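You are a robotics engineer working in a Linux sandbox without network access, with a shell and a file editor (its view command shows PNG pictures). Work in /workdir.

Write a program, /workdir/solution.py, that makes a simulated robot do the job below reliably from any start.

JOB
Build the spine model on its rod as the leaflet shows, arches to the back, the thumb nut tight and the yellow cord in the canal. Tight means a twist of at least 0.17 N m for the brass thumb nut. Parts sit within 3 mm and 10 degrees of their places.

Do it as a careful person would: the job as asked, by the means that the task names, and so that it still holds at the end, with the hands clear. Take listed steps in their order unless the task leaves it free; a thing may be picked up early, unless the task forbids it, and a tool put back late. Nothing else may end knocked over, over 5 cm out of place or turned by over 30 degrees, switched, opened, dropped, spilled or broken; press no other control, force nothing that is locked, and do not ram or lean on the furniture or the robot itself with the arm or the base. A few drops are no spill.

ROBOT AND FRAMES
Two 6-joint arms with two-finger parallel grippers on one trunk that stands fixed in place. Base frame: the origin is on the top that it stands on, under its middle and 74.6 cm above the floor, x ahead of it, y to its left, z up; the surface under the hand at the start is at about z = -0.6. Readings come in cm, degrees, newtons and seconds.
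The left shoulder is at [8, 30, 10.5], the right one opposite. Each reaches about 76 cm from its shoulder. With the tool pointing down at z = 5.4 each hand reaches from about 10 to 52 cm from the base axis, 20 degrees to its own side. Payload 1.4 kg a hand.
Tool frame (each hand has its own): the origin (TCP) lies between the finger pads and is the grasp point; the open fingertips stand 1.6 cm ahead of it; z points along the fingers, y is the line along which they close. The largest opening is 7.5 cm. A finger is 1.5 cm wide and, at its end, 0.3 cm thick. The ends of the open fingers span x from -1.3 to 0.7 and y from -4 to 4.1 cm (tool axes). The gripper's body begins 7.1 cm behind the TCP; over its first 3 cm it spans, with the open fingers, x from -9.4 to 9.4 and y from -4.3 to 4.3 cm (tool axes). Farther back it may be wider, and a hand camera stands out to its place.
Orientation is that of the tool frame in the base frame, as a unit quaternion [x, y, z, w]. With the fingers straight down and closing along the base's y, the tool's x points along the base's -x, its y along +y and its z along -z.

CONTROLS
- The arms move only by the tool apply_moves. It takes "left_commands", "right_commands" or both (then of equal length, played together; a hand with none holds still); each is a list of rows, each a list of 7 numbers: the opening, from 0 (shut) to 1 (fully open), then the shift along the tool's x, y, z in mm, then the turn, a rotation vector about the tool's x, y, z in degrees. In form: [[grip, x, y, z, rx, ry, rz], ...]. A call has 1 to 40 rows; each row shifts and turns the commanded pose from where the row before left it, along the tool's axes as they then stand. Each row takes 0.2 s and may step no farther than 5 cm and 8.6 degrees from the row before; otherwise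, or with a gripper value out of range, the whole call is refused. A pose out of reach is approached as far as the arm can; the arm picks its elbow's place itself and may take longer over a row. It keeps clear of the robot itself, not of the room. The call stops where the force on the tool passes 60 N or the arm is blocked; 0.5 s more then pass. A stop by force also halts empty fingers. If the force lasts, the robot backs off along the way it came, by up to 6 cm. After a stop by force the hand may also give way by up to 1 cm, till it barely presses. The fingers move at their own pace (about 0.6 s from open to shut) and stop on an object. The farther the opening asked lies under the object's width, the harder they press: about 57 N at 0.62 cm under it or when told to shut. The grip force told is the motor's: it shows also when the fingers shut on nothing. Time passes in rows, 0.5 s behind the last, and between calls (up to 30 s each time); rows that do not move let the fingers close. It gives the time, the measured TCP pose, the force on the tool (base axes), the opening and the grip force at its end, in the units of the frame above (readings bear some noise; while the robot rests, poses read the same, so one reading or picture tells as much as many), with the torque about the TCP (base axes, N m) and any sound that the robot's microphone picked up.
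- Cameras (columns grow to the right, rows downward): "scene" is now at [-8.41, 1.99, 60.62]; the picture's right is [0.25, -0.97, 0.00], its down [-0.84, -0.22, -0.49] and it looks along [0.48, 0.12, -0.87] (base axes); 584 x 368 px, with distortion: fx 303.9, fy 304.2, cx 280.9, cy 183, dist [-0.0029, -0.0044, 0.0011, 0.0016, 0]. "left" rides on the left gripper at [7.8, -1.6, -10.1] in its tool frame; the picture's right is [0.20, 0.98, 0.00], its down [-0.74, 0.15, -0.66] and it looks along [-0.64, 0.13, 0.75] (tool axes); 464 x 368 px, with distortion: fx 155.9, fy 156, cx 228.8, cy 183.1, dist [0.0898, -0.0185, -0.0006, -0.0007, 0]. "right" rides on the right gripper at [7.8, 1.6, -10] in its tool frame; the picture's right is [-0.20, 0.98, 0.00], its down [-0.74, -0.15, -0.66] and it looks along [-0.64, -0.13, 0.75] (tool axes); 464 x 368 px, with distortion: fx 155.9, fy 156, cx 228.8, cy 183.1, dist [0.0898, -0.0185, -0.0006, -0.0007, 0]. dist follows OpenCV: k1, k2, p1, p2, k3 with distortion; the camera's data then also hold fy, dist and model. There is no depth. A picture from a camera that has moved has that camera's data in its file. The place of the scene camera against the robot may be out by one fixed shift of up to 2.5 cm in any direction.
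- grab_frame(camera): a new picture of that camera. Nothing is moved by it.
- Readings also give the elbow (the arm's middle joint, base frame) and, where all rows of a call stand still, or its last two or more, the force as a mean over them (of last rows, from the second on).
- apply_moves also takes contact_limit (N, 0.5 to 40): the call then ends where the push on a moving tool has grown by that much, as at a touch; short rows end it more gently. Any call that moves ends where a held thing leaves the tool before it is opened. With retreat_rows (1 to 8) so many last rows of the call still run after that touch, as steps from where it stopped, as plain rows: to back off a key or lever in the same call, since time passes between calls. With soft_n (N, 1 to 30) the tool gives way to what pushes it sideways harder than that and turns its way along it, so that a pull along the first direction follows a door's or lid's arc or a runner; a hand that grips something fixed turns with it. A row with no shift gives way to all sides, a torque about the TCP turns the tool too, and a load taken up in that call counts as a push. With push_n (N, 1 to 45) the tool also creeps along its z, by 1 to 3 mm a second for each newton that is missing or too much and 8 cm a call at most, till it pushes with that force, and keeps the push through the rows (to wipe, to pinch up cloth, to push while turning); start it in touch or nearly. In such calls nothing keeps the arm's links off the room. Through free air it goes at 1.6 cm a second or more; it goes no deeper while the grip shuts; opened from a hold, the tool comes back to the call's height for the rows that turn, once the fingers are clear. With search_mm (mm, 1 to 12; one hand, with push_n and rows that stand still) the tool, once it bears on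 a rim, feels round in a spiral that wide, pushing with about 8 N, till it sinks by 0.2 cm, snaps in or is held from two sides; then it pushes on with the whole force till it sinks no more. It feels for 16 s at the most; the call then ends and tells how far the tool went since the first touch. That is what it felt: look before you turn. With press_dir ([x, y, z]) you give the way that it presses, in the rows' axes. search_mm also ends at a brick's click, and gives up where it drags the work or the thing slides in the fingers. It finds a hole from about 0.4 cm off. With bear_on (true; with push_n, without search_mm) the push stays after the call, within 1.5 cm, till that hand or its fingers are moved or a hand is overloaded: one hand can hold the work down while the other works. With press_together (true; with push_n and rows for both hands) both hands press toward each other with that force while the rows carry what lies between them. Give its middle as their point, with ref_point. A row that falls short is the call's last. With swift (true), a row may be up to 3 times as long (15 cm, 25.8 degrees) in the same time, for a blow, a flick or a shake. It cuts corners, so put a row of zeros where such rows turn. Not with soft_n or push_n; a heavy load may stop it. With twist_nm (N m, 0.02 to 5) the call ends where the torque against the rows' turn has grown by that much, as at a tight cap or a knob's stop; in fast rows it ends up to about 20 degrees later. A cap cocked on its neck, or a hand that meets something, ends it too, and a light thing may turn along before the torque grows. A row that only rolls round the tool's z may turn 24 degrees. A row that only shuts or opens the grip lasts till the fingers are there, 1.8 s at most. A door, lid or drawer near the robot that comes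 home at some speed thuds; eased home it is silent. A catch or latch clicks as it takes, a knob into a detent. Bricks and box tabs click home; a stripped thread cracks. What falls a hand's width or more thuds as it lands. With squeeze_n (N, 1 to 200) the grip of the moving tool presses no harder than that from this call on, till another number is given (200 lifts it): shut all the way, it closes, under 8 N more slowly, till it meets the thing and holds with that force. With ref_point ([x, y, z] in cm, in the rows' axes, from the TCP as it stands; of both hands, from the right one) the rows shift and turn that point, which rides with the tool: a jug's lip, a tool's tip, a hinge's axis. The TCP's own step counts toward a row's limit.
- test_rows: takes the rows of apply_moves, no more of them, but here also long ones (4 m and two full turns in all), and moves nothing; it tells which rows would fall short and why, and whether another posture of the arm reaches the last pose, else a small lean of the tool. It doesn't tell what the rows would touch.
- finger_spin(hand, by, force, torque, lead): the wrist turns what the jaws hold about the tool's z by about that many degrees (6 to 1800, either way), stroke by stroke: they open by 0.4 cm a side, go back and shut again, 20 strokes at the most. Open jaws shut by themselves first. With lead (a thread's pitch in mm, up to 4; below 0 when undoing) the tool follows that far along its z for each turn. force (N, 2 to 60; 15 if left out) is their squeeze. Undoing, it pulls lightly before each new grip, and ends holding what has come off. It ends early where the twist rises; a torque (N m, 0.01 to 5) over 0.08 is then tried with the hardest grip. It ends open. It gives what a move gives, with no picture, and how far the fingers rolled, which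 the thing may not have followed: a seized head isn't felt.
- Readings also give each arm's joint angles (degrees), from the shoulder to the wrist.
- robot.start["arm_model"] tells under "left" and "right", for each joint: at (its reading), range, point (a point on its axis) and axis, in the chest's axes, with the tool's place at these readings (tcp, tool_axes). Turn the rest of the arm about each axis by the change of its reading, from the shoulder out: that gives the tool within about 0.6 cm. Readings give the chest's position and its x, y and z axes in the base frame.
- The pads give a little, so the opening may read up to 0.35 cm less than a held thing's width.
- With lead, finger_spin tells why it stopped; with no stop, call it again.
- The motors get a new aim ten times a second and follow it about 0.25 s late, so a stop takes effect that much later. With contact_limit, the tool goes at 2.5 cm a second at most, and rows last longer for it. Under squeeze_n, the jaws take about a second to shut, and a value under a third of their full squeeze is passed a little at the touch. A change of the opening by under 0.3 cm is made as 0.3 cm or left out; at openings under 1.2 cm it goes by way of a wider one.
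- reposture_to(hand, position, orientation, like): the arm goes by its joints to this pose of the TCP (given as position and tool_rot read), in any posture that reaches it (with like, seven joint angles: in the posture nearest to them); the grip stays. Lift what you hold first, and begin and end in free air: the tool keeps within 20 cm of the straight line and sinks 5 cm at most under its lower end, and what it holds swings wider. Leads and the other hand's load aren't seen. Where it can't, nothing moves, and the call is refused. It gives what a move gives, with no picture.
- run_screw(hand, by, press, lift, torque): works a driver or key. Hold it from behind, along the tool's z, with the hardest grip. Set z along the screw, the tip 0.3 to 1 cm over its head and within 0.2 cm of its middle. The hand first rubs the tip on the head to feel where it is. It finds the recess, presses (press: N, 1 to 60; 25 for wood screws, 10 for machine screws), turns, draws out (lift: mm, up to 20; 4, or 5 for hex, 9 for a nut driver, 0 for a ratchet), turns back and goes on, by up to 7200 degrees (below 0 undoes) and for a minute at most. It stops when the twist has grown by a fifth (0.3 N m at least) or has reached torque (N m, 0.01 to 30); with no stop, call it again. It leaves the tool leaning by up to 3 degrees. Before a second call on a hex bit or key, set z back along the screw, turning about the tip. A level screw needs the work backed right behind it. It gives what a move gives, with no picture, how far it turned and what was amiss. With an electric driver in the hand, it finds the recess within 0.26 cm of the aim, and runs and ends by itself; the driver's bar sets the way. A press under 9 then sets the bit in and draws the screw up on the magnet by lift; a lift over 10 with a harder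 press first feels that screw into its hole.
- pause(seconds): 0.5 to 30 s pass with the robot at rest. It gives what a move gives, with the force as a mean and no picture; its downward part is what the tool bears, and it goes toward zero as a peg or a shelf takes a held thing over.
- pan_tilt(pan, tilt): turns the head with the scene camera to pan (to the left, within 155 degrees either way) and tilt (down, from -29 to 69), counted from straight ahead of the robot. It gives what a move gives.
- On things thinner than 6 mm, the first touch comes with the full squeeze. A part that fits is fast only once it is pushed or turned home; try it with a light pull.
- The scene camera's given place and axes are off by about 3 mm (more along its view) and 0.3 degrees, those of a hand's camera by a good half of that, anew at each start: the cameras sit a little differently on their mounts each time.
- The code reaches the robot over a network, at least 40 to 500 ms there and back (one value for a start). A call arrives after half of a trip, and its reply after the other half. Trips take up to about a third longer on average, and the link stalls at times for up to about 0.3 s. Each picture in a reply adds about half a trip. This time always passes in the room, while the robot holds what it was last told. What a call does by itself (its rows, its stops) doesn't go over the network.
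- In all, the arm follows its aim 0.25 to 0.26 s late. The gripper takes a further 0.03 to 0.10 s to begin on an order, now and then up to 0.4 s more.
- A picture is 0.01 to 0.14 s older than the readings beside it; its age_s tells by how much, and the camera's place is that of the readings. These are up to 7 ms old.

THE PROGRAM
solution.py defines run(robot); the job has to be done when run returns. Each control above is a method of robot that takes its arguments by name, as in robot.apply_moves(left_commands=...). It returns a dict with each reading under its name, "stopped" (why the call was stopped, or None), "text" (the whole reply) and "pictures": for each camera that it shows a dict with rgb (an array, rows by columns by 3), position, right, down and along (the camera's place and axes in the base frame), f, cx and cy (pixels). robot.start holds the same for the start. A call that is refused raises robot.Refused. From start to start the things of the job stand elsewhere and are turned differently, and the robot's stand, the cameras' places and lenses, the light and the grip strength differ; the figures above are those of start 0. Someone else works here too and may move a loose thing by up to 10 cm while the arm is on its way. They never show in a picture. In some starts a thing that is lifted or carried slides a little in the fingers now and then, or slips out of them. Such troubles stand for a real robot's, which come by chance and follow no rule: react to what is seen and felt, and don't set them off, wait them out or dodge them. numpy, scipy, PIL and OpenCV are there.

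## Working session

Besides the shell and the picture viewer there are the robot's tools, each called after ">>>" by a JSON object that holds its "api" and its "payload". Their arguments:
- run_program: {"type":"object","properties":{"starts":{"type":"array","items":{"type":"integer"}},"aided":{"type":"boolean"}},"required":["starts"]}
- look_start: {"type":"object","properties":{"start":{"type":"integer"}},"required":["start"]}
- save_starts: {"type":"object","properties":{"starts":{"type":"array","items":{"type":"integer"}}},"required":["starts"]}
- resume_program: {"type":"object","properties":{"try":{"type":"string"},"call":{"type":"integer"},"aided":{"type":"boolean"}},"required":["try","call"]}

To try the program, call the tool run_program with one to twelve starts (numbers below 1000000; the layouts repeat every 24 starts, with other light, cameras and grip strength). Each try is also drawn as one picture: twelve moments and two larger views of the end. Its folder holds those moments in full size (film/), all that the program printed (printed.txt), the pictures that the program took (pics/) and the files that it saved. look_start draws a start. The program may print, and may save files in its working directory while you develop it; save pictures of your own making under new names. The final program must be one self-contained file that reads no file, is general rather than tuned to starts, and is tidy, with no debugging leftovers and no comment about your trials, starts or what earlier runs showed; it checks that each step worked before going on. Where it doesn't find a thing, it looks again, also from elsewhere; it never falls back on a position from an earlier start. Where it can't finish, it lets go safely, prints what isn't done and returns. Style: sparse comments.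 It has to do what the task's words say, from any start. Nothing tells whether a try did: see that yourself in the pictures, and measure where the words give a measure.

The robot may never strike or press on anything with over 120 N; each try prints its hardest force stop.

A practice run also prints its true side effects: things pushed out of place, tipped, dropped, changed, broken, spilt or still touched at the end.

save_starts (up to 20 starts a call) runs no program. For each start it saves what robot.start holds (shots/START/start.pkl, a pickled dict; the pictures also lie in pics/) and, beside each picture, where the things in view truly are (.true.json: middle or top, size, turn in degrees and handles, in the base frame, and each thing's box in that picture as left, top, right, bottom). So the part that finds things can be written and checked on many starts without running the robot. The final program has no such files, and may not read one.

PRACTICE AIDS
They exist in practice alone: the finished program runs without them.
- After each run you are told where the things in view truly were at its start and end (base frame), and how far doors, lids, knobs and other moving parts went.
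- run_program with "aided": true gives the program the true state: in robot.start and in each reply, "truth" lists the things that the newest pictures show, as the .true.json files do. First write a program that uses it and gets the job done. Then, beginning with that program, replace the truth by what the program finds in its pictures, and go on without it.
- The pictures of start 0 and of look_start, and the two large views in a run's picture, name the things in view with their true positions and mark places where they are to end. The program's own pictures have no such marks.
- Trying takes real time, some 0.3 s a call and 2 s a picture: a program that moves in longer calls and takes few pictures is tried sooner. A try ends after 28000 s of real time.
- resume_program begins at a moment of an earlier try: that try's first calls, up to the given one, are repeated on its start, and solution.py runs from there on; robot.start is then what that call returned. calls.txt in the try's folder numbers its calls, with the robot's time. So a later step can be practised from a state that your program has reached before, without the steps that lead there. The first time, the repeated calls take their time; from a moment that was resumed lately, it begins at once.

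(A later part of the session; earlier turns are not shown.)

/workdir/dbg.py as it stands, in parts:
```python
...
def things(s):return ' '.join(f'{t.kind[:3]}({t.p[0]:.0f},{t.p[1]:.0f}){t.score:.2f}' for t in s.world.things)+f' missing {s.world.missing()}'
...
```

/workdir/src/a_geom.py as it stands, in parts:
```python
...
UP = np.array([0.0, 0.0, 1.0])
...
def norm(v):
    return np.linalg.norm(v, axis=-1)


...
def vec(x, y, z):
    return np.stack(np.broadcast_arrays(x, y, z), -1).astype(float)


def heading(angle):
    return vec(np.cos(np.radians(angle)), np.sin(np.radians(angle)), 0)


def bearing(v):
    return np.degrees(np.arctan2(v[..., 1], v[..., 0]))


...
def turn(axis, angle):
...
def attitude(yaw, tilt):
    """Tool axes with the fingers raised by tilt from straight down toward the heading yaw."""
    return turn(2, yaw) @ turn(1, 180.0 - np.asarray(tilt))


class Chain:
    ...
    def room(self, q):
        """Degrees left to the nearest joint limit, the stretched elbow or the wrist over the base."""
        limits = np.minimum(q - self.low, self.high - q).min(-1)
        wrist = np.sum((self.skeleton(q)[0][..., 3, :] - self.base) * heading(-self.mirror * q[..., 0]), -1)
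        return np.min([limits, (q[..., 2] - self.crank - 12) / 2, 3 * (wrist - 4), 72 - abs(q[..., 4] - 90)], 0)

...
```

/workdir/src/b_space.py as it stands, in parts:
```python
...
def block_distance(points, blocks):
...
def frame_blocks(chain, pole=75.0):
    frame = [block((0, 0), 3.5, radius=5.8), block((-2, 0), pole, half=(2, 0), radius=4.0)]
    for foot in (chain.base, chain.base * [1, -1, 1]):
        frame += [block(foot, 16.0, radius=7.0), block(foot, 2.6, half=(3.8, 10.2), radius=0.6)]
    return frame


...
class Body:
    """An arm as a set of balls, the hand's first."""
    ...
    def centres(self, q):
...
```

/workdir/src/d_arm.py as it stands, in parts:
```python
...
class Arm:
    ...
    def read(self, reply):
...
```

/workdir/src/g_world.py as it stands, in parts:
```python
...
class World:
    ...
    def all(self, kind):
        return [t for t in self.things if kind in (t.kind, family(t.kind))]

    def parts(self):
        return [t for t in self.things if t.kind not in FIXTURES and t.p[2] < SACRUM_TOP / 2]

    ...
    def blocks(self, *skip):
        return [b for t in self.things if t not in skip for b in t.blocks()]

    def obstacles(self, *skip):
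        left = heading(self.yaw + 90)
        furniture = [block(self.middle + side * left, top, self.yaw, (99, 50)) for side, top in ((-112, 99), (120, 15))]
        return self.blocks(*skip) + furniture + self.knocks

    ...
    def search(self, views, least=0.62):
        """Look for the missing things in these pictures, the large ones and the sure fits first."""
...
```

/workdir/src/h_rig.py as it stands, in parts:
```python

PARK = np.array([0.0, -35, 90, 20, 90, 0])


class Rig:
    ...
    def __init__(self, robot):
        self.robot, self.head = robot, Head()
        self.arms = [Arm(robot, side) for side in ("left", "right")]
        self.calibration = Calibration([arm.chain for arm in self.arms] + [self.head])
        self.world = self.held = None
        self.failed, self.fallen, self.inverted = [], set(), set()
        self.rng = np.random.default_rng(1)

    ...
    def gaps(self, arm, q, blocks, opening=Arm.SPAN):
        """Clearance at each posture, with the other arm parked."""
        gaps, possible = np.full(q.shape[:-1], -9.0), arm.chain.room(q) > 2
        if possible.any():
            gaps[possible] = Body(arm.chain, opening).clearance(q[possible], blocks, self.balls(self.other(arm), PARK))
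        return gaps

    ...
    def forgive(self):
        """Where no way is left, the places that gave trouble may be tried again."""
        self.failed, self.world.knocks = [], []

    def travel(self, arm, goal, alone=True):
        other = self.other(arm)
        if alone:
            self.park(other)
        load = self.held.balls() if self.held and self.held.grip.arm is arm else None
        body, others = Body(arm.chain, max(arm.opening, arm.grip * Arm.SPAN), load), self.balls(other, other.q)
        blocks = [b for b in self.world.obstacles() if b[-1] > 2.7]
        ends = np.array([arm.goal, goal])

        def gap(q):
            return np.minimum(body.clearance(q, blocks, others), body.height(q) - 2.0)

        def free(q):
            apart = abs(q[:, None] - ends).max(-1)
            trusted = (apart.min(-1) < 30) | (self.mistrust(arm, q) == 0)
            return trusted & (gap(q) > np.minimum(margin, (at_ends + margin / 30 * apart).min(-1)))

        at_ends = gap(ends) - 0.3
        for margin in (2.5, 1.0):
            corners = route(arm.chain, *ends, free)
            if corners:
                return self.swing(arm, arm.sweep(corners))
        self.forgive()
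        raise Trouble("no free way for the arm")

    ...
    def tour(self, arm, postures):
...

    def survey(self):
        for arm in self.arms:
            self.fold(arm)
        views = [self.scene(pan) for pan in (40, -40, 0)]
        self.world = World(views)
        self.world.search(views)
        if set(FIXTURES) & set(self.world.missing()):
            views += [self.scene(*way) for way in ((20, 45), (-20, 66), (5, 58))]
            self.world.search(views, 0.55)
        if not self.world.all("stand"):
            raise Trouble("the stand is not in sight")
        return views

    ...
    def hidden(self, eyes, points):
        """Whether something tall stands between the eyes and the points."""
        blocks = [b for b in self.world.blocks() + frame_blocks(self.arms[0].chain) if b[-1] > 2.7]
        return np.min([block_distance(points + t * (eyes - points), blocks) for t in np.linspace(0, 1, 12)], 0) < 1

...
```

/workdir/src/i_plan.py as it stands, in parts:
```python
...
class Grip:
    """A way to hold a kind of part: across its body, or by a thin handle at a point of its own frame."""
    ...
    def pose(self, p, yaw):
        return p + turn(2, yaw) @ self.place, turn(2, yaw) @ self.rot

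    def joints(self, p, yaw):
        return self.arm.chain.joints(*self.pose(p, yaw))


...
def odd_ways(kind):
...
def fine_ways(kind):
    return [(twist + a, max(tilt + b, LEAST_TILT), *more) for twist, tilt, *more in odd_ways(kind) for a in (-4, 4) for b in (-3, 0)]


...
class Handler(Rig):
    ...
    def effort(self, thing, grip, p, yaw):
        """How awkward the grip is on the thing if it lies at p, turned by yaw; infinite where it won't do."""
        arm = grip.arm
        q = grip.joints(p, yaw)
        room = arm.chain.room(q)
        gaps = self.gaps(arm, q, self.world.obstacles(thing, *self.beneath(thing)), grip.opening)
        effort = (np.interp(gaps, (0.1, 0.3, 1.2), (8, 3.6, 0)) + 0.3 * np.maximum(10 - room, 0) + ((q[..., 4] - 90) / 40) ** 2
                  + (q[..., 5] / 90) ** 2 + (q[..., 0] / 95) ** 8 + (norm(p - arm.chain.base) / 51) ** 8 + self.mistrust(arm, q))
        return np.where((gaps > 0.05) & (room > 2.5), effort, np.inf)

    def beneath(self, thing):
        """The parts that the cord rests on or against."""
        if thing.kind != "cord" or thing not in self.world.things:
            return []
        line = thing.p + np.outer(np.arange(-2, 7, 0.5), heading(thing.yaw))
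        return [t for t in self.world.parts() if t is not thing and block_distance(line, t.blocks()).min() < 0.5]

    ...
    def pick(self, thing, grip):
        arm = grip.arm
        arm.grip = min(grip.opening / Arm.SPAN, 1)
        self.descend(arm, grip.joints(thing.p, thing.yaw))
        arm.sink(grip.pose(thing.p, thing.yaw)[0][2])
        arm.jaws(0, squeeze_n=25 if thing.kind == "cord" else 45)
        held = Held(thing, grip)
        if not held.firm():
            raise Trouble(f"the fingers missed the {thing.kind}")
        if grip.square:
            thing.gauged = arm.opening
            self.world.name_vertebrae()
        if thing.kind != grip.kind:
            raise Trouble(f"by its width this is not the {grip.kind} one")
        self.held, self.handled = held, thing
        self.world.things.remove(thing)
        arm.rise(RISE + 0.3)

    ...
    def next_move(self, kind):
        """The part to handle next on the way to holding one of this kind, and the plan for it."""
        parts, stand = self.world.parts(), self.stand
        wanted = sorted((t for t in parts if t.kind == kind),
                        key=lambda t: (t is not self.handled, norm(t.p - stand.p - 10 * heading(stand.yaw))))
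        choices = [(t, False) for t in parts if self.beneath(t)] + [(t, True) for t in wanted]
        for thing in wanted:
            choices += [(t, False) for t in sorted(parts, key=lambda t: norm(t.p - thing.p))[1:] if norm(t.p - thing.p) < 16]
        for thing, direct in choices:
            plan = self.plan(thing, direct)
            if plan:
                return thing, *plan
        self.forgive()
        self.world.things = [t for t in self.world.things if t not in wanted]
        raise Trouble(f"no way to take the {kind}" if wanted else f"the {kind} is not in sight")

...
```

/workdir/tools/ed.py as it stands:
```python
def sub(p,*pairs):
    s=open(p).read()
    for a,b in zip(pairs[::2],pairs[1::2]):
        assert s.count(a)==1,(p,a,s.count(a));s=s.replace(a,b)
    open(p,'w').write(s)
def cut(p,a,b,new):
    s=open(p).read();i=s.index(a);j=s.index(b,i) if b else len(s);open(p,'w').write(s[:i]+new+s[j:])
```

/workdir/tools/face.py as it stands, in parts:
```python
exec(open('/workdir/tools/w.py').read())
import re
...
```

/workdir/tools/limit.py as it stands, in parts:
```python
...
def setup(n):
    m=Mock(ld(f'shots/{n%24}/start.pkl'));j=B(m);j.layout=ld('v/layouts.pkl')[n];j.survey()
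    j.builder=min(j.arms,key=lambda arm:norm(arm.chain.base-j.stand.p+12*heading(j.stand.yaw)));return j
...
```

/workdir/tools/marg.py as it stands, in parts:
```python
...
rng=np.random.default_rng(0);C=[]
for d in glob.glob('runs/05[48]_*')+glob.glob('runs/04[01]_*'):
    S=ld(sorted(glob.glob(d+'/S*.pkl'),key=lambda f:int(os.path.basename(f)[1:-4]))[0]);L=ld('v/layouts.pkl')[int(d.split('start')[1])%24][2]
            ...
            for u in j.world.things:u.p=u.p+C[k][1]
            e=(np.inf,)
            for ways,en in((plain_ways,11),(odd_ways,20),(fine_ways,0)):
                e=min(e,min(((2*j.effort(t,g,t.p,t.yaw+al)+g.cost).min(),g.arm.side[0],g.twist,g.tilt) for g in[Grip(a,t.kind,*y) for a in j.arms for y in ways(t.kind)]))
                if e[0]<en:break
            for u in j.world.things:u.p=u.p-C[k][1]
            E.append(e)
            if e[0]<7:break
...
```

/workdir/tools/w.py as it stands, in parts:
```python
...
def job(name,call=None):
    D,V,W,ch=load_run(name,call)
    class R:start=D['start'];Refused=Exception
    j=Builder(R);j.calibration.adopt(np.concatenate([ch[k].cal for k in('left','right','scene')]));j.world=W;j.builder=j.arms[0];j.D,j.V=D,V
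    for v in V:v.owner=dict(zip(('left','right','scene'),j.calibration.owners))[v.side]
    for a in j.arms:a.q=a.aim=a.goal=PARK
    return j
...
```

View /workdir/v/a.png

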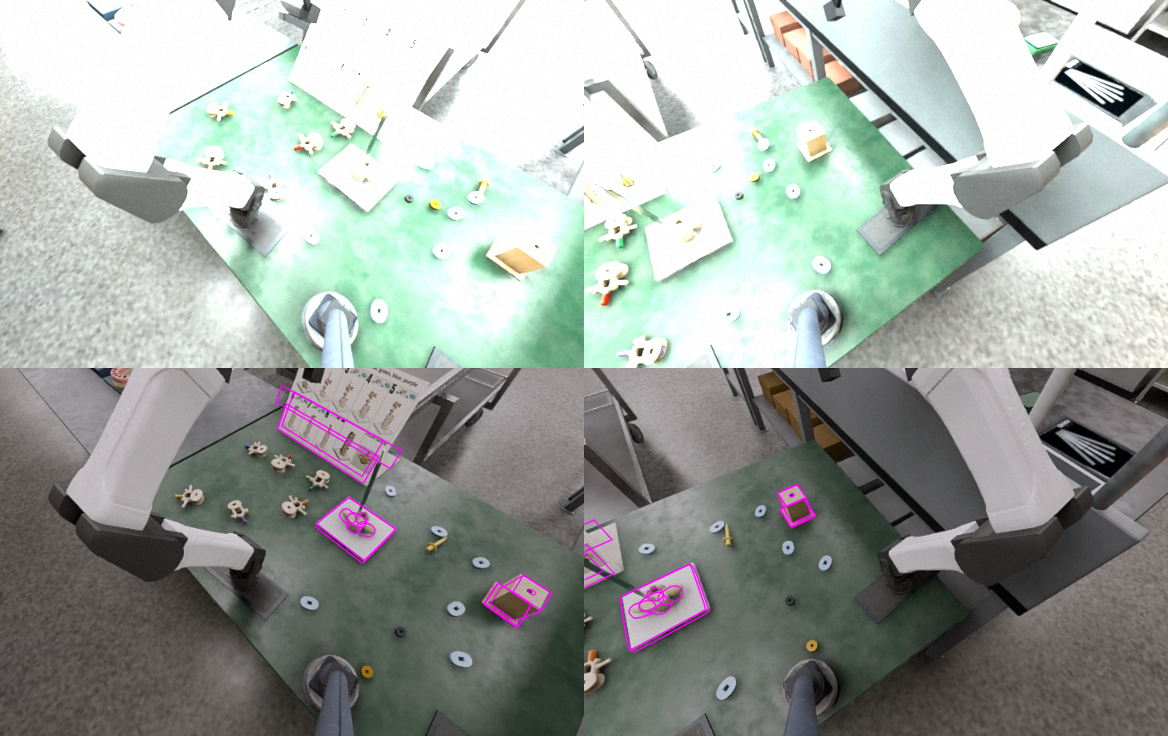

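```bash
cd /workdir && cat tools/limit.py | head -12; cat > /tmp/t.py <<'E'
import sys;sys.path.insert(0,'tools')
from limit import *
j=setup(6);P=j.world.parts();F=[t for t in j.world.things if t not in P];t=min(P,key=lambda t:norm(t.p-vec(57.6,16.2,0)));j.world.things=F+[t]
print([(f.kind,f.p,f.yaw) for f in F],j.world.middle,j.world.yaw)
al=np.array([0,180.]);ob=j.world.obstacles(t);R=[]
for a in j.arms:
  for y in odd_ways('disc')+fine_ways('disc'):
    g=Grip(a,'disc',*y)
    for k in al:
        q=g.joints(t.p,t.yaw+k);r=a.chain.room(q)
        if r>2.5:
            B=Body(a.chain,g.opening);c=B.centres(q);f=np.array([block_distance(c,[b])-B.radii for b in ob]);f[:,len(B.tool):]-=B.ARM_MARGINS;b,i=np.unravel_index(f.argmin(),f.shape)
            R.append((-f.min(),a.side,y,round(float(r)),int(b),int(i)-len(B.tool),round(float(j.gaps(a,q[None],ob,g.opening)[0]),1),round(float(g.cost))))
for s in('left','right'):
    for r in [r for r in sorted(R) if r[1]==s][:7]:print('%.1f'%-r[0],*r[1:])
print(np.array(ob).round()[:,[0,1,6]].tolist())
E
python3 /tmp/t.py
```

```text
import sys;sys.path.insert(0,'tools')
from mock import *
def setup(n):
    m=Mock(ld(f'shots/{n%24}/start.pkl'));j=B(m);j.layout=ld('v/layouts.pkl')[n];j.survey()
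    j.builder=min(j.arms,key=lambda arm:norm(arm.chain.base-j.stand.p+12*heading(j.stand.yaw)));return j
def terms(j,arm,q,blocks,opening):
    b=Body(arm.chain,opening);c,r,n=b.centres(q),b.radii,len(b.tool);F=frame_blocks(arm.chain);o=j.balls(j.other(arm),PARK)
    T={'things':(block_distance(c,blocks)-r).min(),'table':(c[:,2]-r)[6:].min()}
    for name,f in zip(('foot','pole','own','ownplate','oth','othplate'),F):T[name]=(block_distance(c[:-3],[f])-r[:-3]).min()
    T['self']=(norm(c[:n,None]-c[None,-6:])-r[:n,None]-r[-6:]).min()-.5
    T['arm']=(norm(c[::2,None]-o[:,:3])-r[::2,None]-o[:,3]).min()-4
    return T
[('holder', array([ 41.9, -22.6,   0. ]), -6.0), ('stand', array([36.56, 17.55,  0.  ]), -7.0), ('leaflet', array([66.8, 43. ,  0. ]), -7.0)] [36.68 18.54  0.  ] -7.0
0.1 left (4, 36) 25 8 -20 0.1 1
0.0 left (4, 33) 22 4 4 0.0 1
-0.0 left (-4, 33) 20 8 -13 -0.0 1
-0.0 left (170, 33) 18 8 -13 -0.0 1
-0.1 left (0, 36) 24 8 -13 -0.1 1
-0.1 left (10, 36) 26 4 3 -0.1 2
-0.1 left (10, 33) 24 4 3 -0.1 1
[[42.0, -23.0, 0.0], [42.0, -23.0, 8.0], [38.0, 17.0, 2.0], [38.0, 17.0, 6.0], [37.0, 18.0, 27.0], [67.0, 43.0, 2.0], [67.0, 43.0, 4.0], [68.0, 43.0, 6.0], [69.0, 43.0, 10.0], [69.0, 43.0, 13.0], [70.0, 43.0, 17.0], [72.0, 42.0, 22.0], [73.0, 42.0, 26.0], [23.0, -93.0, 99.0], [51.0, 138.0, 15.0]]
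```

```bash
cd /workdir && cat > /tmp/e.py <<'E'
import sys;sys.path.insert(0,'/workdir/tools')
from ed import *
sub('/workdir/src/i_plan.py',
'''        gaps = self.gaps(arm, q, self.world.obstacles(thing, *self.beneath(thing)), grip.opening)
''','''        blocks = np.array(self.world.obstacles(thing, *self.beneath(thing)))
        blocks[blocks[:, -1] > LOW, -2] -= self.slack
        gaps = self.gaps(arm, q, blocks, grip.opening)
''',
'''        self.held, self.handled = held, thing
''','''        self.held, self.handled, self.slack = held, thing, 0.0
''')
sub('/workdir/src/h_rig.py',
'PARK = np.array([0.0, -35, 90, 20, 90, 0])\n','PARK = np.array([0.0, -35, 90, 20, 90, 0])\nLOW = 2.7  # no loose part is higher\n',
'''self.failed, self.fallen, self.inverted = [], set(), set()''','''self.failed, self.slack, self.fallen, self.inverted = [], 0.0, set(), set()''',
'''        """Where no way is left, the places that gave trouble may be tried again."""
        self.failed, self.world.knocks = [], []
''','''        """Where no way is left, try again the places that gave trouble, and pass closer by tall things."""
        self.failed, self.world.knocks, self.slack = [], [], min(self.slack + 0.4, 1.6)
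''',
'self.world.obstacles() if b[-1] > 2.7]','self.world.obstacles() if b[-1] > LOW]',
'frame_blocks(self.arms[0].chain) if b[-1] > 2.7]','frame_blocks(self.arms[0].chain) if b[-1] > LOW]',
'''            self.world.search(views, 0.55)
        if not''','''            overviews = [view for arm in self.arms for view in self.overview(arm)]
            self.world.search(overviews)
            self.world.search(views, 0.55)
            views += overviews
        if not''',
'''    def survey(self):''','''    def overview(self, arm):
        """Pictures of the table from above everything that can stand on it."""
        yaw = np.array([-50, -15, 20]) * arm.chain.mirror
        q = arm.chain.joints(arm.chain.base * [1, 1, 0] + 20 * heading(yaw) + 36 * UP, attitude(yaw, 32))
        return self.tour(arm, q[self.gaps(arm, q, self.world.obstacles()) > 2])

    def survey(self):''')
s=open('/workdir/tools/marg.py').read()
s=s.replace("            e=(np.inf,)\n","            e=(np.inf,);Lf=j.world.all('leaflet')[0];dl=vec(*rng.normal(0,.7,2),0);Lf.p=Lf.p+dl\n")
s=s.replace("            for u in j.world.things:u.p=u.p-C[k][1]\n","""            while e[0]==np.inf and j.slack<1.5:
                j.slack+=.4
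                if min(j.effort(t,g,t.p,t.yaw+al).min() for g in[Grip(a,t.kind,*y) for a in j.arms for y in odd_ways(t.kind)+fine_ways(t.kind)])<np.inf:e=(100+10*j.slack,)
            j.slack=0;Lf.p=Lf.p-dl
            for u in j.world.things:u.p=u.p-C[k][1]
""").replace("[:24]","[:14]").replace("runs/05[48]_*","runs/06[1]_*').__add__(glob.glob('runs/05[48]_*'))[:0]+glob.glob('runs/05[48]_*") if 0 else s.replace("            for u in j.world.things:u.p=u.p-C[k][1]\n","""            while e[0]==np.inf and j.slack<1.5:
                j.slack+=.4
                if min(j.effort(t,g,t.p,t.yaw+al).min() for g in[Grip(a,t.kind,*y) for a in j.arms for y in odd_ways(t.kind)+fine_ways(t.kind)])<np.inf:e=(100+10*j.slack,)
            j.slack=0;Lf.p=Lf.p-dl
            for u in j.world.things:u.p=u.p-C[k][1]
""").replace("[:24]","[:14]")
open('/workdir/tools/marg.py','w').write(s)
E
python3 /tmp/e.py; cat > /tmp/t.py <<'E'
exec(open('/workdir/tools/w.py').read())
j=job('061_start268');a=j.arms[0];print(a.chain.pose(PARK)[0],a.chain.pose(PARK)[1][:,2])
for r in(14,17,20):
  for z in(33,36):print(r,z,[round(float(a.chain.room(a.chain.joints(a.chain.base*[1,1,0]+vec(r,0,z),attitude(0,t))))) for t in(10,20,32,40)])
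E
python3 /tmp/t.py; export OMP_NUM_THREADS=1 OPENBLAS_NUM_THREADS=1; (timeout 550 python3 tools/marg.py 0 1 2 3 4 5 6 7 8 9 10 11 > /tmp/g1.txt 2>&1 & timeout 550 python3 tools/marg.py 12 13 14 15 16 17 18 19 20 21 22 23 > /tmp/g2.txt 2>&1; wait); cat /tmp/g1.txt /tmp/g2.txt | sed 's/np.[a-z]*64//g'
```

```text
[33.04 29.8  52.91] [ 0.97 -0.01  0.26]
14 33 [-33, -24, -13, -5]
14 36 [-53, -36, -21, -12]
17 33 [-33, -22, -10, -1]
17 36 [-50, -36, -19, -9]
20 33 [-35, -22, -7, 2]
20 36 [-47, -41, -17, -6]
3 disc [60. 13.] 33 33 34 37 37 37 108 108 108 108 108 108 112 112 ()
4 blue [57. 69.] 24 24 25 26 26 26 27 28 30 30 30 30 31 32 ('l', -25, 51)
6 disc [58. 16.] 10 13 19 19 38 104 104 104 104 104 108 108 108 112 ()
7 disc [ 70. -48.] 21 21 21 24 24 24 25 25 25 27 27 28 31 31 ('r', 162, 48)
7 collar [ 61. -58.] 13 14 14 15 15 15 15 18 18 18 18 19 19 20 ('r', 0, 36)
10 disc [15. 28.] 8 8 9 9 9 13 14 15 15 17 17 19 30 inf ('l', 28, -38)
12 cord [53. 15.] 18 19 19 19 19 19 19 20 20 20 20 20 20 21 ('r', 184, 48)
13 disc [58.  3.] 12 12 12 12 13 13 13 13 13 13 13 14 14 14 ('r', 107, 44)
14 nut [ 70. -51.] 23 24 24 25 25 25 26 28 28 29 31 31 32 32 ('r', 4, 48)
16 disc [50. 15.] 8 8 8 10 11 11 12 13 14 14 15 15 16 16 ('l', 166, 25)
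```

```bash
cd /workdir; cat > tools/why.py <<'E'
import sys;sys.path.insert(0,'tools')
from limit import *
n,x,y=map(int,sys.argv[1:4])
j=setup(n);P=j.world.parts();F=[t for t in j.world.things if t not in P];t=min(P,key=lambda t:norm(t.p-vec(x,y,0)));j.world.things=F+[t]
print([(f.kind,f.p[:2].round(1),f.yaw) for f in F],t.p,t.yaw,[norm((t.p-a.chain.base)[:2]) for a in j.arms])
R=[];Lf=j.world.all('leaflet')[0]
for a in j.arms:
  for y in itertools.product(range(0,180,3),range(10,56,2)):
    g=Grip(a,'disc',*y)
    for k in(0,180):
        q=g.joints(t.p,t.yaw+k);r=a.chain.room(q)
        if r>2.5:
            B=Body(a.chain,g.opening);c=B.centres(q);o=[]
            for T in(j.stand,Lf):
                f=block_distance(c,T.blocks())-B.radii;f[len(B.tool):]-=B.ARM_MARGINS;i=f.argmin();o+=[round(float(f[i]),1),int(i)-len(B.tool)]
            R.append((-min(o[0],o[2]),a.side,y,round(float(r)),o,((c[i]-Lf.p)@turn(2,Lf.yaw)).round(1),B.radii[i],round(float(j.gaps(a,q[None],j.world.obstacles(t),g.opening)[0]),1),round(float(g.cost))))
for s in('left','right'):
    for r in [r for r in sorted(R,key=lambda r:r[0]) if r[1]==s][:4]:print('%.1f'%-r[0],*r[1:])
for r in [r for r in sorted(R,key=lambda r:r[0]) if r[-1]<15][:4]:print('plain %.1f'%-r[0],*r[1:])
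E
python3 tools/why.py 3 60 13; python3 tools/why.py 6 58 16; grep -h -B1 -E 'pick disc' runs/0[3-6]*_start{3,27,51,75,99,123,147,171,195,219,243,267,291,6,30,54,78,102,126,150,174,198,222,246,270,294}/printed.txt 2>/dev/null | grep -A1 -E 'look.*\[(5[6-9]|60)\.[0-9]* +1[1-7]\.' | grep pick | cut -c1-60
```

```text
[('leaflet', array([59.9, 43.6]), 2.0), ('holder', array([ 44.3, -20. ]), 2.0), ('stand', array([33.4, 18.6]), 2.0)] [59.7 13.   0. ] 134.0 [np.float64(56.339188847550865), np.float64(68.7961059944529)]
-0.1 left (0, 54) 33 [-0.1, 4, 0.1, 0] [ -5.2 -22.8  18.9] 3.8 -0.5 1
-0.3 left (3, 54) 34 [-0.3, 4, 0.8, 0] [ -5.7 -23.2  19. ] 3.8 -0.5 2
-0.4 left (0, 52) 32 [-0.4, 4, 0.1, 0] [ -4.7 -23.2  19.1] 3.8 -0.4 1
-0.4 left (174, 48) 28 [-0.4, 4, -0.3, 0] [ -2.7 -23.5  19.4] 3.8 -0.4 2
7.5 right (105, 54) 3 [10.5, -1, 7.5, -16] [ -5.2 -30.1  11.6] 1.7 -0.5 2
7.3 right (102, 54) 5 [9.7, -1, 7.3, -16] [ -5.1 -29.9  11.6] 1.7 -0.5 2
7.1 right (99, 54) 7 [9.0, -1, 7.1, -16] [ -5.  -29.8  11.6] 1.7 -0.5 2
6.9 right (96, 54) 8 [8.2, -1, 6.9, -16] [ -5.  -29.6  11.6] 1.7 -0.5 2
plain 7.5 right (105, 54) 3 [10.5, -1, 7.5, -16] [ -5.2 -30.1  11.6] 1.7 -0.5 2
plain 7.3 right (102, 54) 5 [9.7, -1, 7.3, -16] [ -5.1 -29.9  11.6] 1.7 -0.5 2
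plain 7.1 right (99, 54) 7 [9.0, -1, 7.1, -16] [ -5.  -29.8  11.6] 1.7 -0.5 2
plain 6.9 right (96, 54) 8 [8.2, -1, 6.9, -16] [ -5.  -29.6  11.6] 1.7 -0.5 2
[('holder', array([ 41.9, -22.6]), -6.0), ('stand', array([36.6, 17.6]), -7.0), ('leaflet', array([66.8, 43. ]), -7.0)] [57.6 16.2  0. ] -52.0 [np.float64(53.42314198921662), np.float64(69.26782875188164)]
0.2 left (3, 34) 23 [0.2, 4, 0.2, -13] [ -6.9 -22.7   9.5] 1.8 0.2 1
0.2 left (6, 34) 24 [0.2, 4, 0.2, -20] [ -5.4 -22.9   7. ] 1.7 0.2 1
0.1 left (3, 36) 25 [0.5, 3, 0.1, -20] [ -5.3 -22.8   6.9] 1.7 0.1 1
0.1 left (6, 36) 25 [0.2, 3, 0.1, -20] [ -5.5 -22.8   6.9] 1.7 0.1 1
3.1 right (108, 54) 4 [3.1, -1, 5.0, -30] [ -7.9 -26.7   1.1] 0.7 -0.5 3
2.3 right (105, 54) 5 [2.3, -1, 4.9, -30] [ -7.9 -26.6   1.1] 0.7 -0.5 2
1.5 right (102, 54) 6 [1.5, -1, 4.8, -30] [ -7.8 -26.5   1.1] 0.7 -0.5 2
0.8 right (99, 54) 7 [0.8, -1, 4.7, -30] [ -7.7 -26.4   1.1] 0.7 -0.5 2
plain 3.1 right (108, 54) 4 [3.1, -1, 5.0, -30] [ -7.9 -26.7   1.1] 0.7 -0.5 3
plain 2.3 right (105, 54) 5 [2.3, -1, 4.9, -30] [ -7.9 -26.6   1.1] 0.7 -0.5 2
plain 1.5 right (102, 54) 6 [1.5, -1, 4.8, -30] [ -7.8 -26.5   1.1] 0.7 -0.5 2
plain 0.8 right (99, 54) 7 [0.8, -1, 4.7, -30] [ -7.7 -26.4   1.1] 0.7 -0.5 2
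170  pick disc left 0 25 open 4.35 off [-0.1  0.  -0.1]
212  pick disc left 0 25 open 4.32 off [-0.03 -0.   -0.14]
```

```bash
cd /workdir && cat > /tmp/e.py <<'E'
import sys;sys.path.insert(0,'/workdir/tools')
from ed import *
sub('/workdir/src/h_rig.py',
'''        """Where no way is left, try again the places that gave trouble, and pass closer by tall things."""
        self.failed, self.world.knocks, self.slack = [], [], min(self.slack + 0.4, 1.6)
''','''        """Where no way is left, the places that gave trouble may be tried again."""
        self.failed, self.world.knocks = [], []
''',
'''        yaw = np.array([-50, -15, 20]) * arm.chain.mirror
        q = arm.chain.joints(arm.chain.base * [1, 1, 0] + 20 * heading(yaw) + 36 * UP, attitude(yaw, 32))
''','''        yaw, roll = np.array([(-55, -20, 10), (-70, -70, 70)]) * arm.chain.mirror
        q = arm.chain.joints(arm.chain.base * [1, 1, 0] + 18 * heading(yaw) + 35 * UP, attitude(yaw, 55) @ turn(2, roll))
''')
sub('/workdir/src/i_plan.py',
'''        choices = [(t, False) for t in parts if self.beneath(t)] + [(t, True) for t in wanted]
        for thing in wanted:
            choices += [(t, False) for t in sorted(parts, key=lambda t: norm(t.p - thing.p))[1:] if norm(t.p - thing.p) < 16]
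        for thing, direct in choices:
            plan''','''        choices = [(t, False, 0) for t in parts if self.beneath(t)] + [(t, True, slack) for slack in (0, 0.5, 1, 1.6) for t in wanted]
        for thing in wanted:
            choices += [(t, False, 0) for t in sorted(parts, key=lambda t: norm(t.p - thing.p))[1:] if norm(t.p - thing.p) < 16]
        for thing, direct, slack in choices:
            self.slack = slack
            plan''',
'''        blocks[blocks[:, -1] > LOW, -2] -= self.slack
''','''        blocks[blocks[:, -1] > LOW, -2] -= self.slack  # in need, the arm may pass closer by tall things
''')
E
python3 /tmp/e.py; cat > /tmp/t.py <<'E'
exec(open('/workdir/tools/w.py').read())
j=job('061_start268')
for a in j.arms:
  for yaw,roll in((-55,-70),(-55,70),(-20,-70),(-20,70),(10,70),(10,-70)):
    yaw*=a.chain.mirror;roll*=a.chain.mirror;rot=attitude(yaw,55)@turn(2,roll);q=a.chain.joints(a.chain.base*[1,1,0]+18*heading(yaw)+35*UP,rot);d=rot@[-.64,0,.75];e=rot@[-.3,0,.95]
    print(a.side,yaw,roll,round(float(a.chain.room(q))),round(bearing(d)),round(np.degrees(np.arccos(-d[2]))),q.round(),(Body(a.chain,7.5).centres(q)[:31,2]-Body(a.chain,7.5).radii[:31]).min().round(1))
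E
python3 /tmp/t.py
```

```text
left -55.0 -70.0 7 -16 75 [ 12. -37.  90.  81.  56.  47.] 30.8
left -55.0 70.0 6 -94 75 [ 85. -40.  92.  77. 114. -46.] 30.8
left -20.0 -70.0 9 19 75 [-19. -37.  91.  79.  60.  51.] 30.8
left -20.0 70.0 8 -59 75 [ 50. -39.  92.  76. 114. -46.] 30.8
left 10.0 70.0 10 -29 75 [ 22. -39.  92.  76. 116. -44.] 30.8
left 10.0 -70.0 10 49 75 [-44. -38.  91.  77.  64.  53.] 30.8
right 55.0 70.0 8 16 75 [ 14. -39.  91.  78.  54.  47.] 30.8
right 55.0 -70.0 7 94 75 [ 89. -40.  92.  77. 114. -44.] 30.8
right 20.0 70.0 9 -19 75 [-19. -39.  91.  78.  56.  48.] 30.8
right 20.0 -70.0 8 59 75 [ 54. -39.  92.  77. 114. -45.] 30.8
right -10.0 -70.0 8 29 75 [ 25. -39.  92.  77. 115. -44.] 30.8
right -10.0 70.0 8 -49 75 [-48. -39.  91.  77.  57.  48.] 30.8
```

```bash
cd /workdir && wc -l src/*.py && cat mk.sh mock.sh && cat src/h_rig.py
```

```text
  192 src/a_geom.py
  126 src/b_space.py
  144 src/c_calib.py
  143 src/d_arm.py
  144 src/e_shapes.py
  187 src/f_vision.py
  196 src/g_world.py
  225 src/h_rig.py
  339 src/i_plan.py
  295 src/j_job.py
 1991 total
#!/bin/sh
cd /workdir; cat src/[a-w]_*.py "$@" > solution.py; python3 -c "import ast;ast.parse(open('solution.py').read())"
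export OMP_NUM_THREADS=1 OPENBLAS_NUM_THREADS=1
python3 tools/mock.py 0 1 2 3 4 5 6 7 8 9 10 11 > /tmp/m1.txt 2>&1 &  python3 tools/mock.py 12 13 14 15 16 17 18 19 20 21 22 23 > /tmp/m2.txt 2>&1; wait
cat /tmp/m1.txt /tmp/m2.txt | python3 -c "
import sys,re
for l in sys.stdin:
    w=l.split();print(w[0]+w[1],*re.findall(r'<<.*?>>|\w+-?\d+\*\d+|rod[0-4]',l),end='; ') if w[0].isdigit() else print(l,end='')"


PARK = np.array([0.0, -35, 90, 20, 90, 0])
LOW = 2.7  # no loose part is higher


class Rig:
    """Both arms and the cameras: moves through free air and keeps the world up to date."""

    def __init__(self, robot):
        self.robot, self.head = robot, Head()
        self.arms = [Arm(robot, side) for side in ("left", "right")]
        self.calibration = Calibration([arm.chain for arm in self.arms] + [self.head])
        self.world = self.held = None
        self.failed, self.slack, self.fallen, self.inverted = [], 0.0, set(), set()
        self.rng = np.random.default_rng(1)

    def balls(self, arm, q):
        body = Body(arm.chain, Arm.SPAN)
        return np.c_[body.centres(q), body.radii]

    def other(self, arm):
        return self.arms[arm is self.arms[0]]

    def gaps(self, arm, q, blocks, opening=Arm.SPAN):
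        """Clearance at each posture, with the other arm parked."""
        gaps, possible = np.full(q.shape[:-1], -9.0), arm.chain.room(q) > 2
        if possible.any():
            gaps[possible] = Body(arm.chain, opening).clearance(q[possible], blocks, self.balls(self.other(arm), PARK))
        return gaps

    def mistrust(self, arm, q):
        return sum(8.0 * (abs(q - bad).max(-1) < 14) for owner, bad in self.failed if owner is arm)

    def forgive(self):
        """Where no way is left, the places that gave trouble may be tried again."""
        self.failed, self.world.knocks = [], []

    def travel(self, arm, goal, alone=True):
        other = self.other(arm)
        if alone:
            self.park(other)
        load = self.held.balls() if self.held and self.held.grip.arm is arm else None
        body, others = Body(arm.chain, max(arm.opening, arm.grip * Arm.SPAN), load), self.balls(other, other.q)
        blocks = [b for b in self.world.obstacles() if b[-1] > LOW]
        ends = np.array([arm.goal, goal])

        def gap(q):
            return np.minimum(body.clearance(q, blocks, others), body.height(q) - 2.0)

        def free(q):
            apart = abs(q[:, None] - ends).max(-1)
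            trusted = (apart.min(-1) < 30) | (self.mistrust(arm, q) == 0)
            return trusted & (gap(q) > np.minimum(margin, (at_ends + margin / 30 * apart).min(-1)))

        at_ends = gap(ends) - 0.3
        for margin in (2.5, 1.0):
            corners = route(arm.chain, *ends, free)
            if corners:
                return self.swing(arm, arm.sweep(corners))
        self.forgive()
        raise Trouble("no free way for the arm")

    def swing(self, arm, path):
        """Follow a path; where the arm is stopped, note the place and go back."""
        try:
            arm.follow(path[1:])
        except Trouble as trouble:
            p = arm.pose()[0]
            if isinstance(trouble, Knock) and block_distance(p, frame_blocks(arm.chain)) > 10:
                self.world.knocks.append(block(p, p[2] + 10, radius=6))
            if not arm.lost:
                self.failed.append((arm, arm.q))
                arm.follow(path[abs(path - arm.q).max(1).argmin()::-1])
            raise

    def park(self, arm):
        if abs(arm.q - PARK).max() > 3:
            self.travel(arm, PARK, alone=False)

    def rest(self):
        for arm in self.arms:
            self.park(arm)

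    def fold(self, arm):
        """Draw the hand in over its own base and raise it, before anything is known of the table."""
        arm.sync()
        yaw = bearing(arm.pose()[0] - arm.chain.base)
        near = arm.chain.base * [1, 1, 0] + 20 * heading(yaw)
        corners = [arm.chain.joints(near + z * UP, attitude(yaw, tilt)) for z, tilt in ((16, 0), (32, 55))]
        arm.follow(arm.sweep(corners + [PARK])[1:])

    def masked(self, view, arms):
        balls = np.vstack([self.balls(arm, arm.q) for arm in arms])
        view.robot = frame_blocks(arms[0].chain, 12.0), balls * [1, 1, 1, 1.25]
        return view

    def scene(self, pan=None, tilt=58):
        if pan is not None:
            self.robot.pan_tilt(pan=pan, tilt=tilt)
        return self.masked(View(self.robot.grab_frame(camera="scene")["pictures"]["scene"], self.head), self.arms)

    def shot(self, arm, q):
        if not self.held:
            arm.grip = 1.0
        self.travel(arm, q)
        return self.masked(arm.view(), [self.other(arm)])

    def tour(self, arm, postures):
        views, left = [], list(postures)
        while left:
            try:
                views.append(self.shot(arm, left.pop(int(abs(left - arm.q).max(1).argmin()))))
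            except Trouble as trouble:
                print(f"A view is left out: {trouble}")
        return views

    def lookouts(self, arm, count, low, high):
        """Random free postures: bearing toward the other arm, reach, height, turn, tilt and lean."""
        way, reach, z, yaw, tilt, lean = self.rng.uniform(low, high, (count, 6)).T
        way = -arm.chain.mirror * way
        p = arm.chain.base * [1, 1, 0] + heading(way) * reach[:, None] + np.outer(z, UP)
        q = arm.chain.joints(p, attitude(way + yaw, tilt) @ turn(0, lean))
        return q[(self.gaps(arm, q, self.world.obstacles()) > 5) & (Body(arm.chain, Arm.SPAN).height(q) > 9)]

    def overview(self, arm):
        """Pictures of the table from above everything that can stand on it."""
        yaw, roll = np.array([(-55, -20, 10), (-70, -70, 70)]) * arm.chain.mirror
        q = arm.chain.joints(arm.chain.base * [1, 1, 0] + 18 * heading(yaw) + 35 * UP, attitude(yaw, 55) @ turn(2, roll))
        return self.tour(arm, q[self.gaps(arm, q, self.world.obstacles()) > 2])

    def survey(self):
        for arm in self.arms:
            self.fold(arm)
        views = [self.scene(pan) for pan in (40, -40, 0)]
        self.world = World(views)
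        self.world.search(views)
        if set(FIXTURES) & set(self.world.missing()):
            views += [self.scene(*way) for way in ((20, 45), (-20, 66), (5, 58))]
            overviews = [view for arm in self.arms for view in self.overview(arm)]
            self.world.search(overviews)
            self.world.search(views, 0.55)
            views += overviews
        if not self.world.all("stand"):
            raise Trouble("the stand is not in sight")
        return views

    def dance(self, arm, count):
        """Pictures from postures that differ as much as they can."""
        q = self.lookouts(arm, 500, (-20, 20, 11, -75, -10, -20), (65, 45, 26, 75, 50, 20))
        chosen = list(q[:1])
        while len(chosen) < min(count, len(q)):
            chosen.append(q[norm((q[:, None] - chosen) * [1, 1, 1, 1, 1, 0.5]).min(1).argmax()])
        return self.tour(arm, chosen)

    def calibrate(self, views, radii):
        for view in views:
            self.calibration.add(view)
        error = self.calibration.solve()
        for radius in radii:
            self.calibration.mark(self.world.review(self.calibration.views, radius))
            error = self.calibration.solve()
        for arm in self.arms:
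            own = [v for v in self.calibration.views if v.owner is arm.chain and v.opening > Arm.SPAN - 0.2]
            arm.middle[1] = finger_middle(own) if own else 0
        return error

    def hidden(self, eyes, points):
        """Whether something tall stands between the eyes and the points."""
        blocks = [b for b in self.world.blocks() + frame_blocks(self.arms[0].chain) if b[-1] > LOW]
        return np.min([block_distance(points + t * (eyes - points), blocks) for t in np.linspace(0, 1, 12)], 0) < 1

    def eye(self, arm):
        return np.array([7.8, -1.6 * arm.chain.mirror, -10.05])

    def look(self, arm, thing, near, earlier):
        """A close, steep picture of the thing from a posture like near, along another line than the earlier ones."""
        sights = unit(np.array([(-0.25, 0, 1), (-0.53, 0, 1), (-0.25, 0.55, 1), (-0.25, -0.55, 1)]))
        grid = np.meshgrid(np.arange(0, 360, 15), (-15, 0, 15, 30, 45, 60), range(len(sights)), (17, 20, 25, 32))
        yaw, tilt, sight, distance = (a.ravel() for a in grid)
        rot = attitude(yaw, tilt)
        rays = apply(rot, sights[sight])
        eyes = thing.p + UP - rays * distance[:, None]
        q = arm.chain.joints(eyes - rot @ self.eye(arm), rot)
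        good = ((self.gaps(arm, q, self.world.obstacles()) > 1.8) & (Body(arm.chain, Arm.SPAN).height(q) > 3.6)
                & (rays[:, 2] < -0.4))
        cost = (distance / rays[:, 2] ** 2 + 0.2 * abs(q - near).max(1) + 40 * self.hidden(eyes, thing.p + UP)
                + 10 * abs(sights[sight, 1]) + 3 * self.mistrust(arm, q)
                + sum(60 * (rays @ unit(thing.p - v.p) > 0.88) for v in earlier))
        if not good.any():
            self.forgive()
            raise Trouble(f"no view of the {thing.kind}")
        arm.sync()
        return self.shot(arm, q[good][cost[good].argmin()])

    def outlooks(self, arm, cells):
        """Many free postures, each with how well it would show each of the cells."""
        q = self.lookouts(arm, 5000, (-115, 15, 12, -110, -30, -30), (115, 60, 34, 110, 45, 30))[:900]
        p, rot = arm.chain.pose(q)
        eyes = p + rot @ self.eye(arm)
        rays = cells - eyes[:, None]
        seen = (apply(unit(rays), rot @ [-0.42, 0, 0.91]) > 0.87) * (unit(rays)[..., 2] < -0.55) * np.minimum(32 / norm(rays), 1) ** 2
        i, k = seen.nonzero()
        seen[i, k] *= ~self.hidden(eyes[i], cells[k])
        return list(zip(seen, itertools.repeat(arm), q))

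    def explore(self):
        """Look with the hands at the least seen places on the table till all parts are found."""
        cells = vec(np.arange(-36, 37, 3), np.arange(-57, 58, 3)[:, None], 0.5).reshape(-1, 3)
        cells = cells @ turn(2, self.world.yaw).T + self.world.middle
        self.rest()
        views, unseen, options = [self.scene()], np.ones(len(cells)), []
        for _ in range(16):
            view = views[-1]
            self.world.search([view], SURE)
            if not self.world.lacking():
                return
            mask = cv2.erode(self.world.mask(view, *self.world.parts()), np.ones((13, 13)), borderValue=0)
            shown = cv2.remap(mask, view.project(cells)[None].astype(np.float32), None, cv2.INTER_NEAREST)[0]
            unseen *= 1 - 0.9 * shown * (unit(view.p - cells)[:, 2] > 0.45)
            options = options or [option for arm in self.arms for option in self.outlooks(arm, cells)]
            seen, arm, q = max(options, key=lambda option: option[0] @ unseen)
            unseen *= 1 - 0.5 * seen
            views += self.tour(arm, [q])
        self.world.search(views, 0.56)
```

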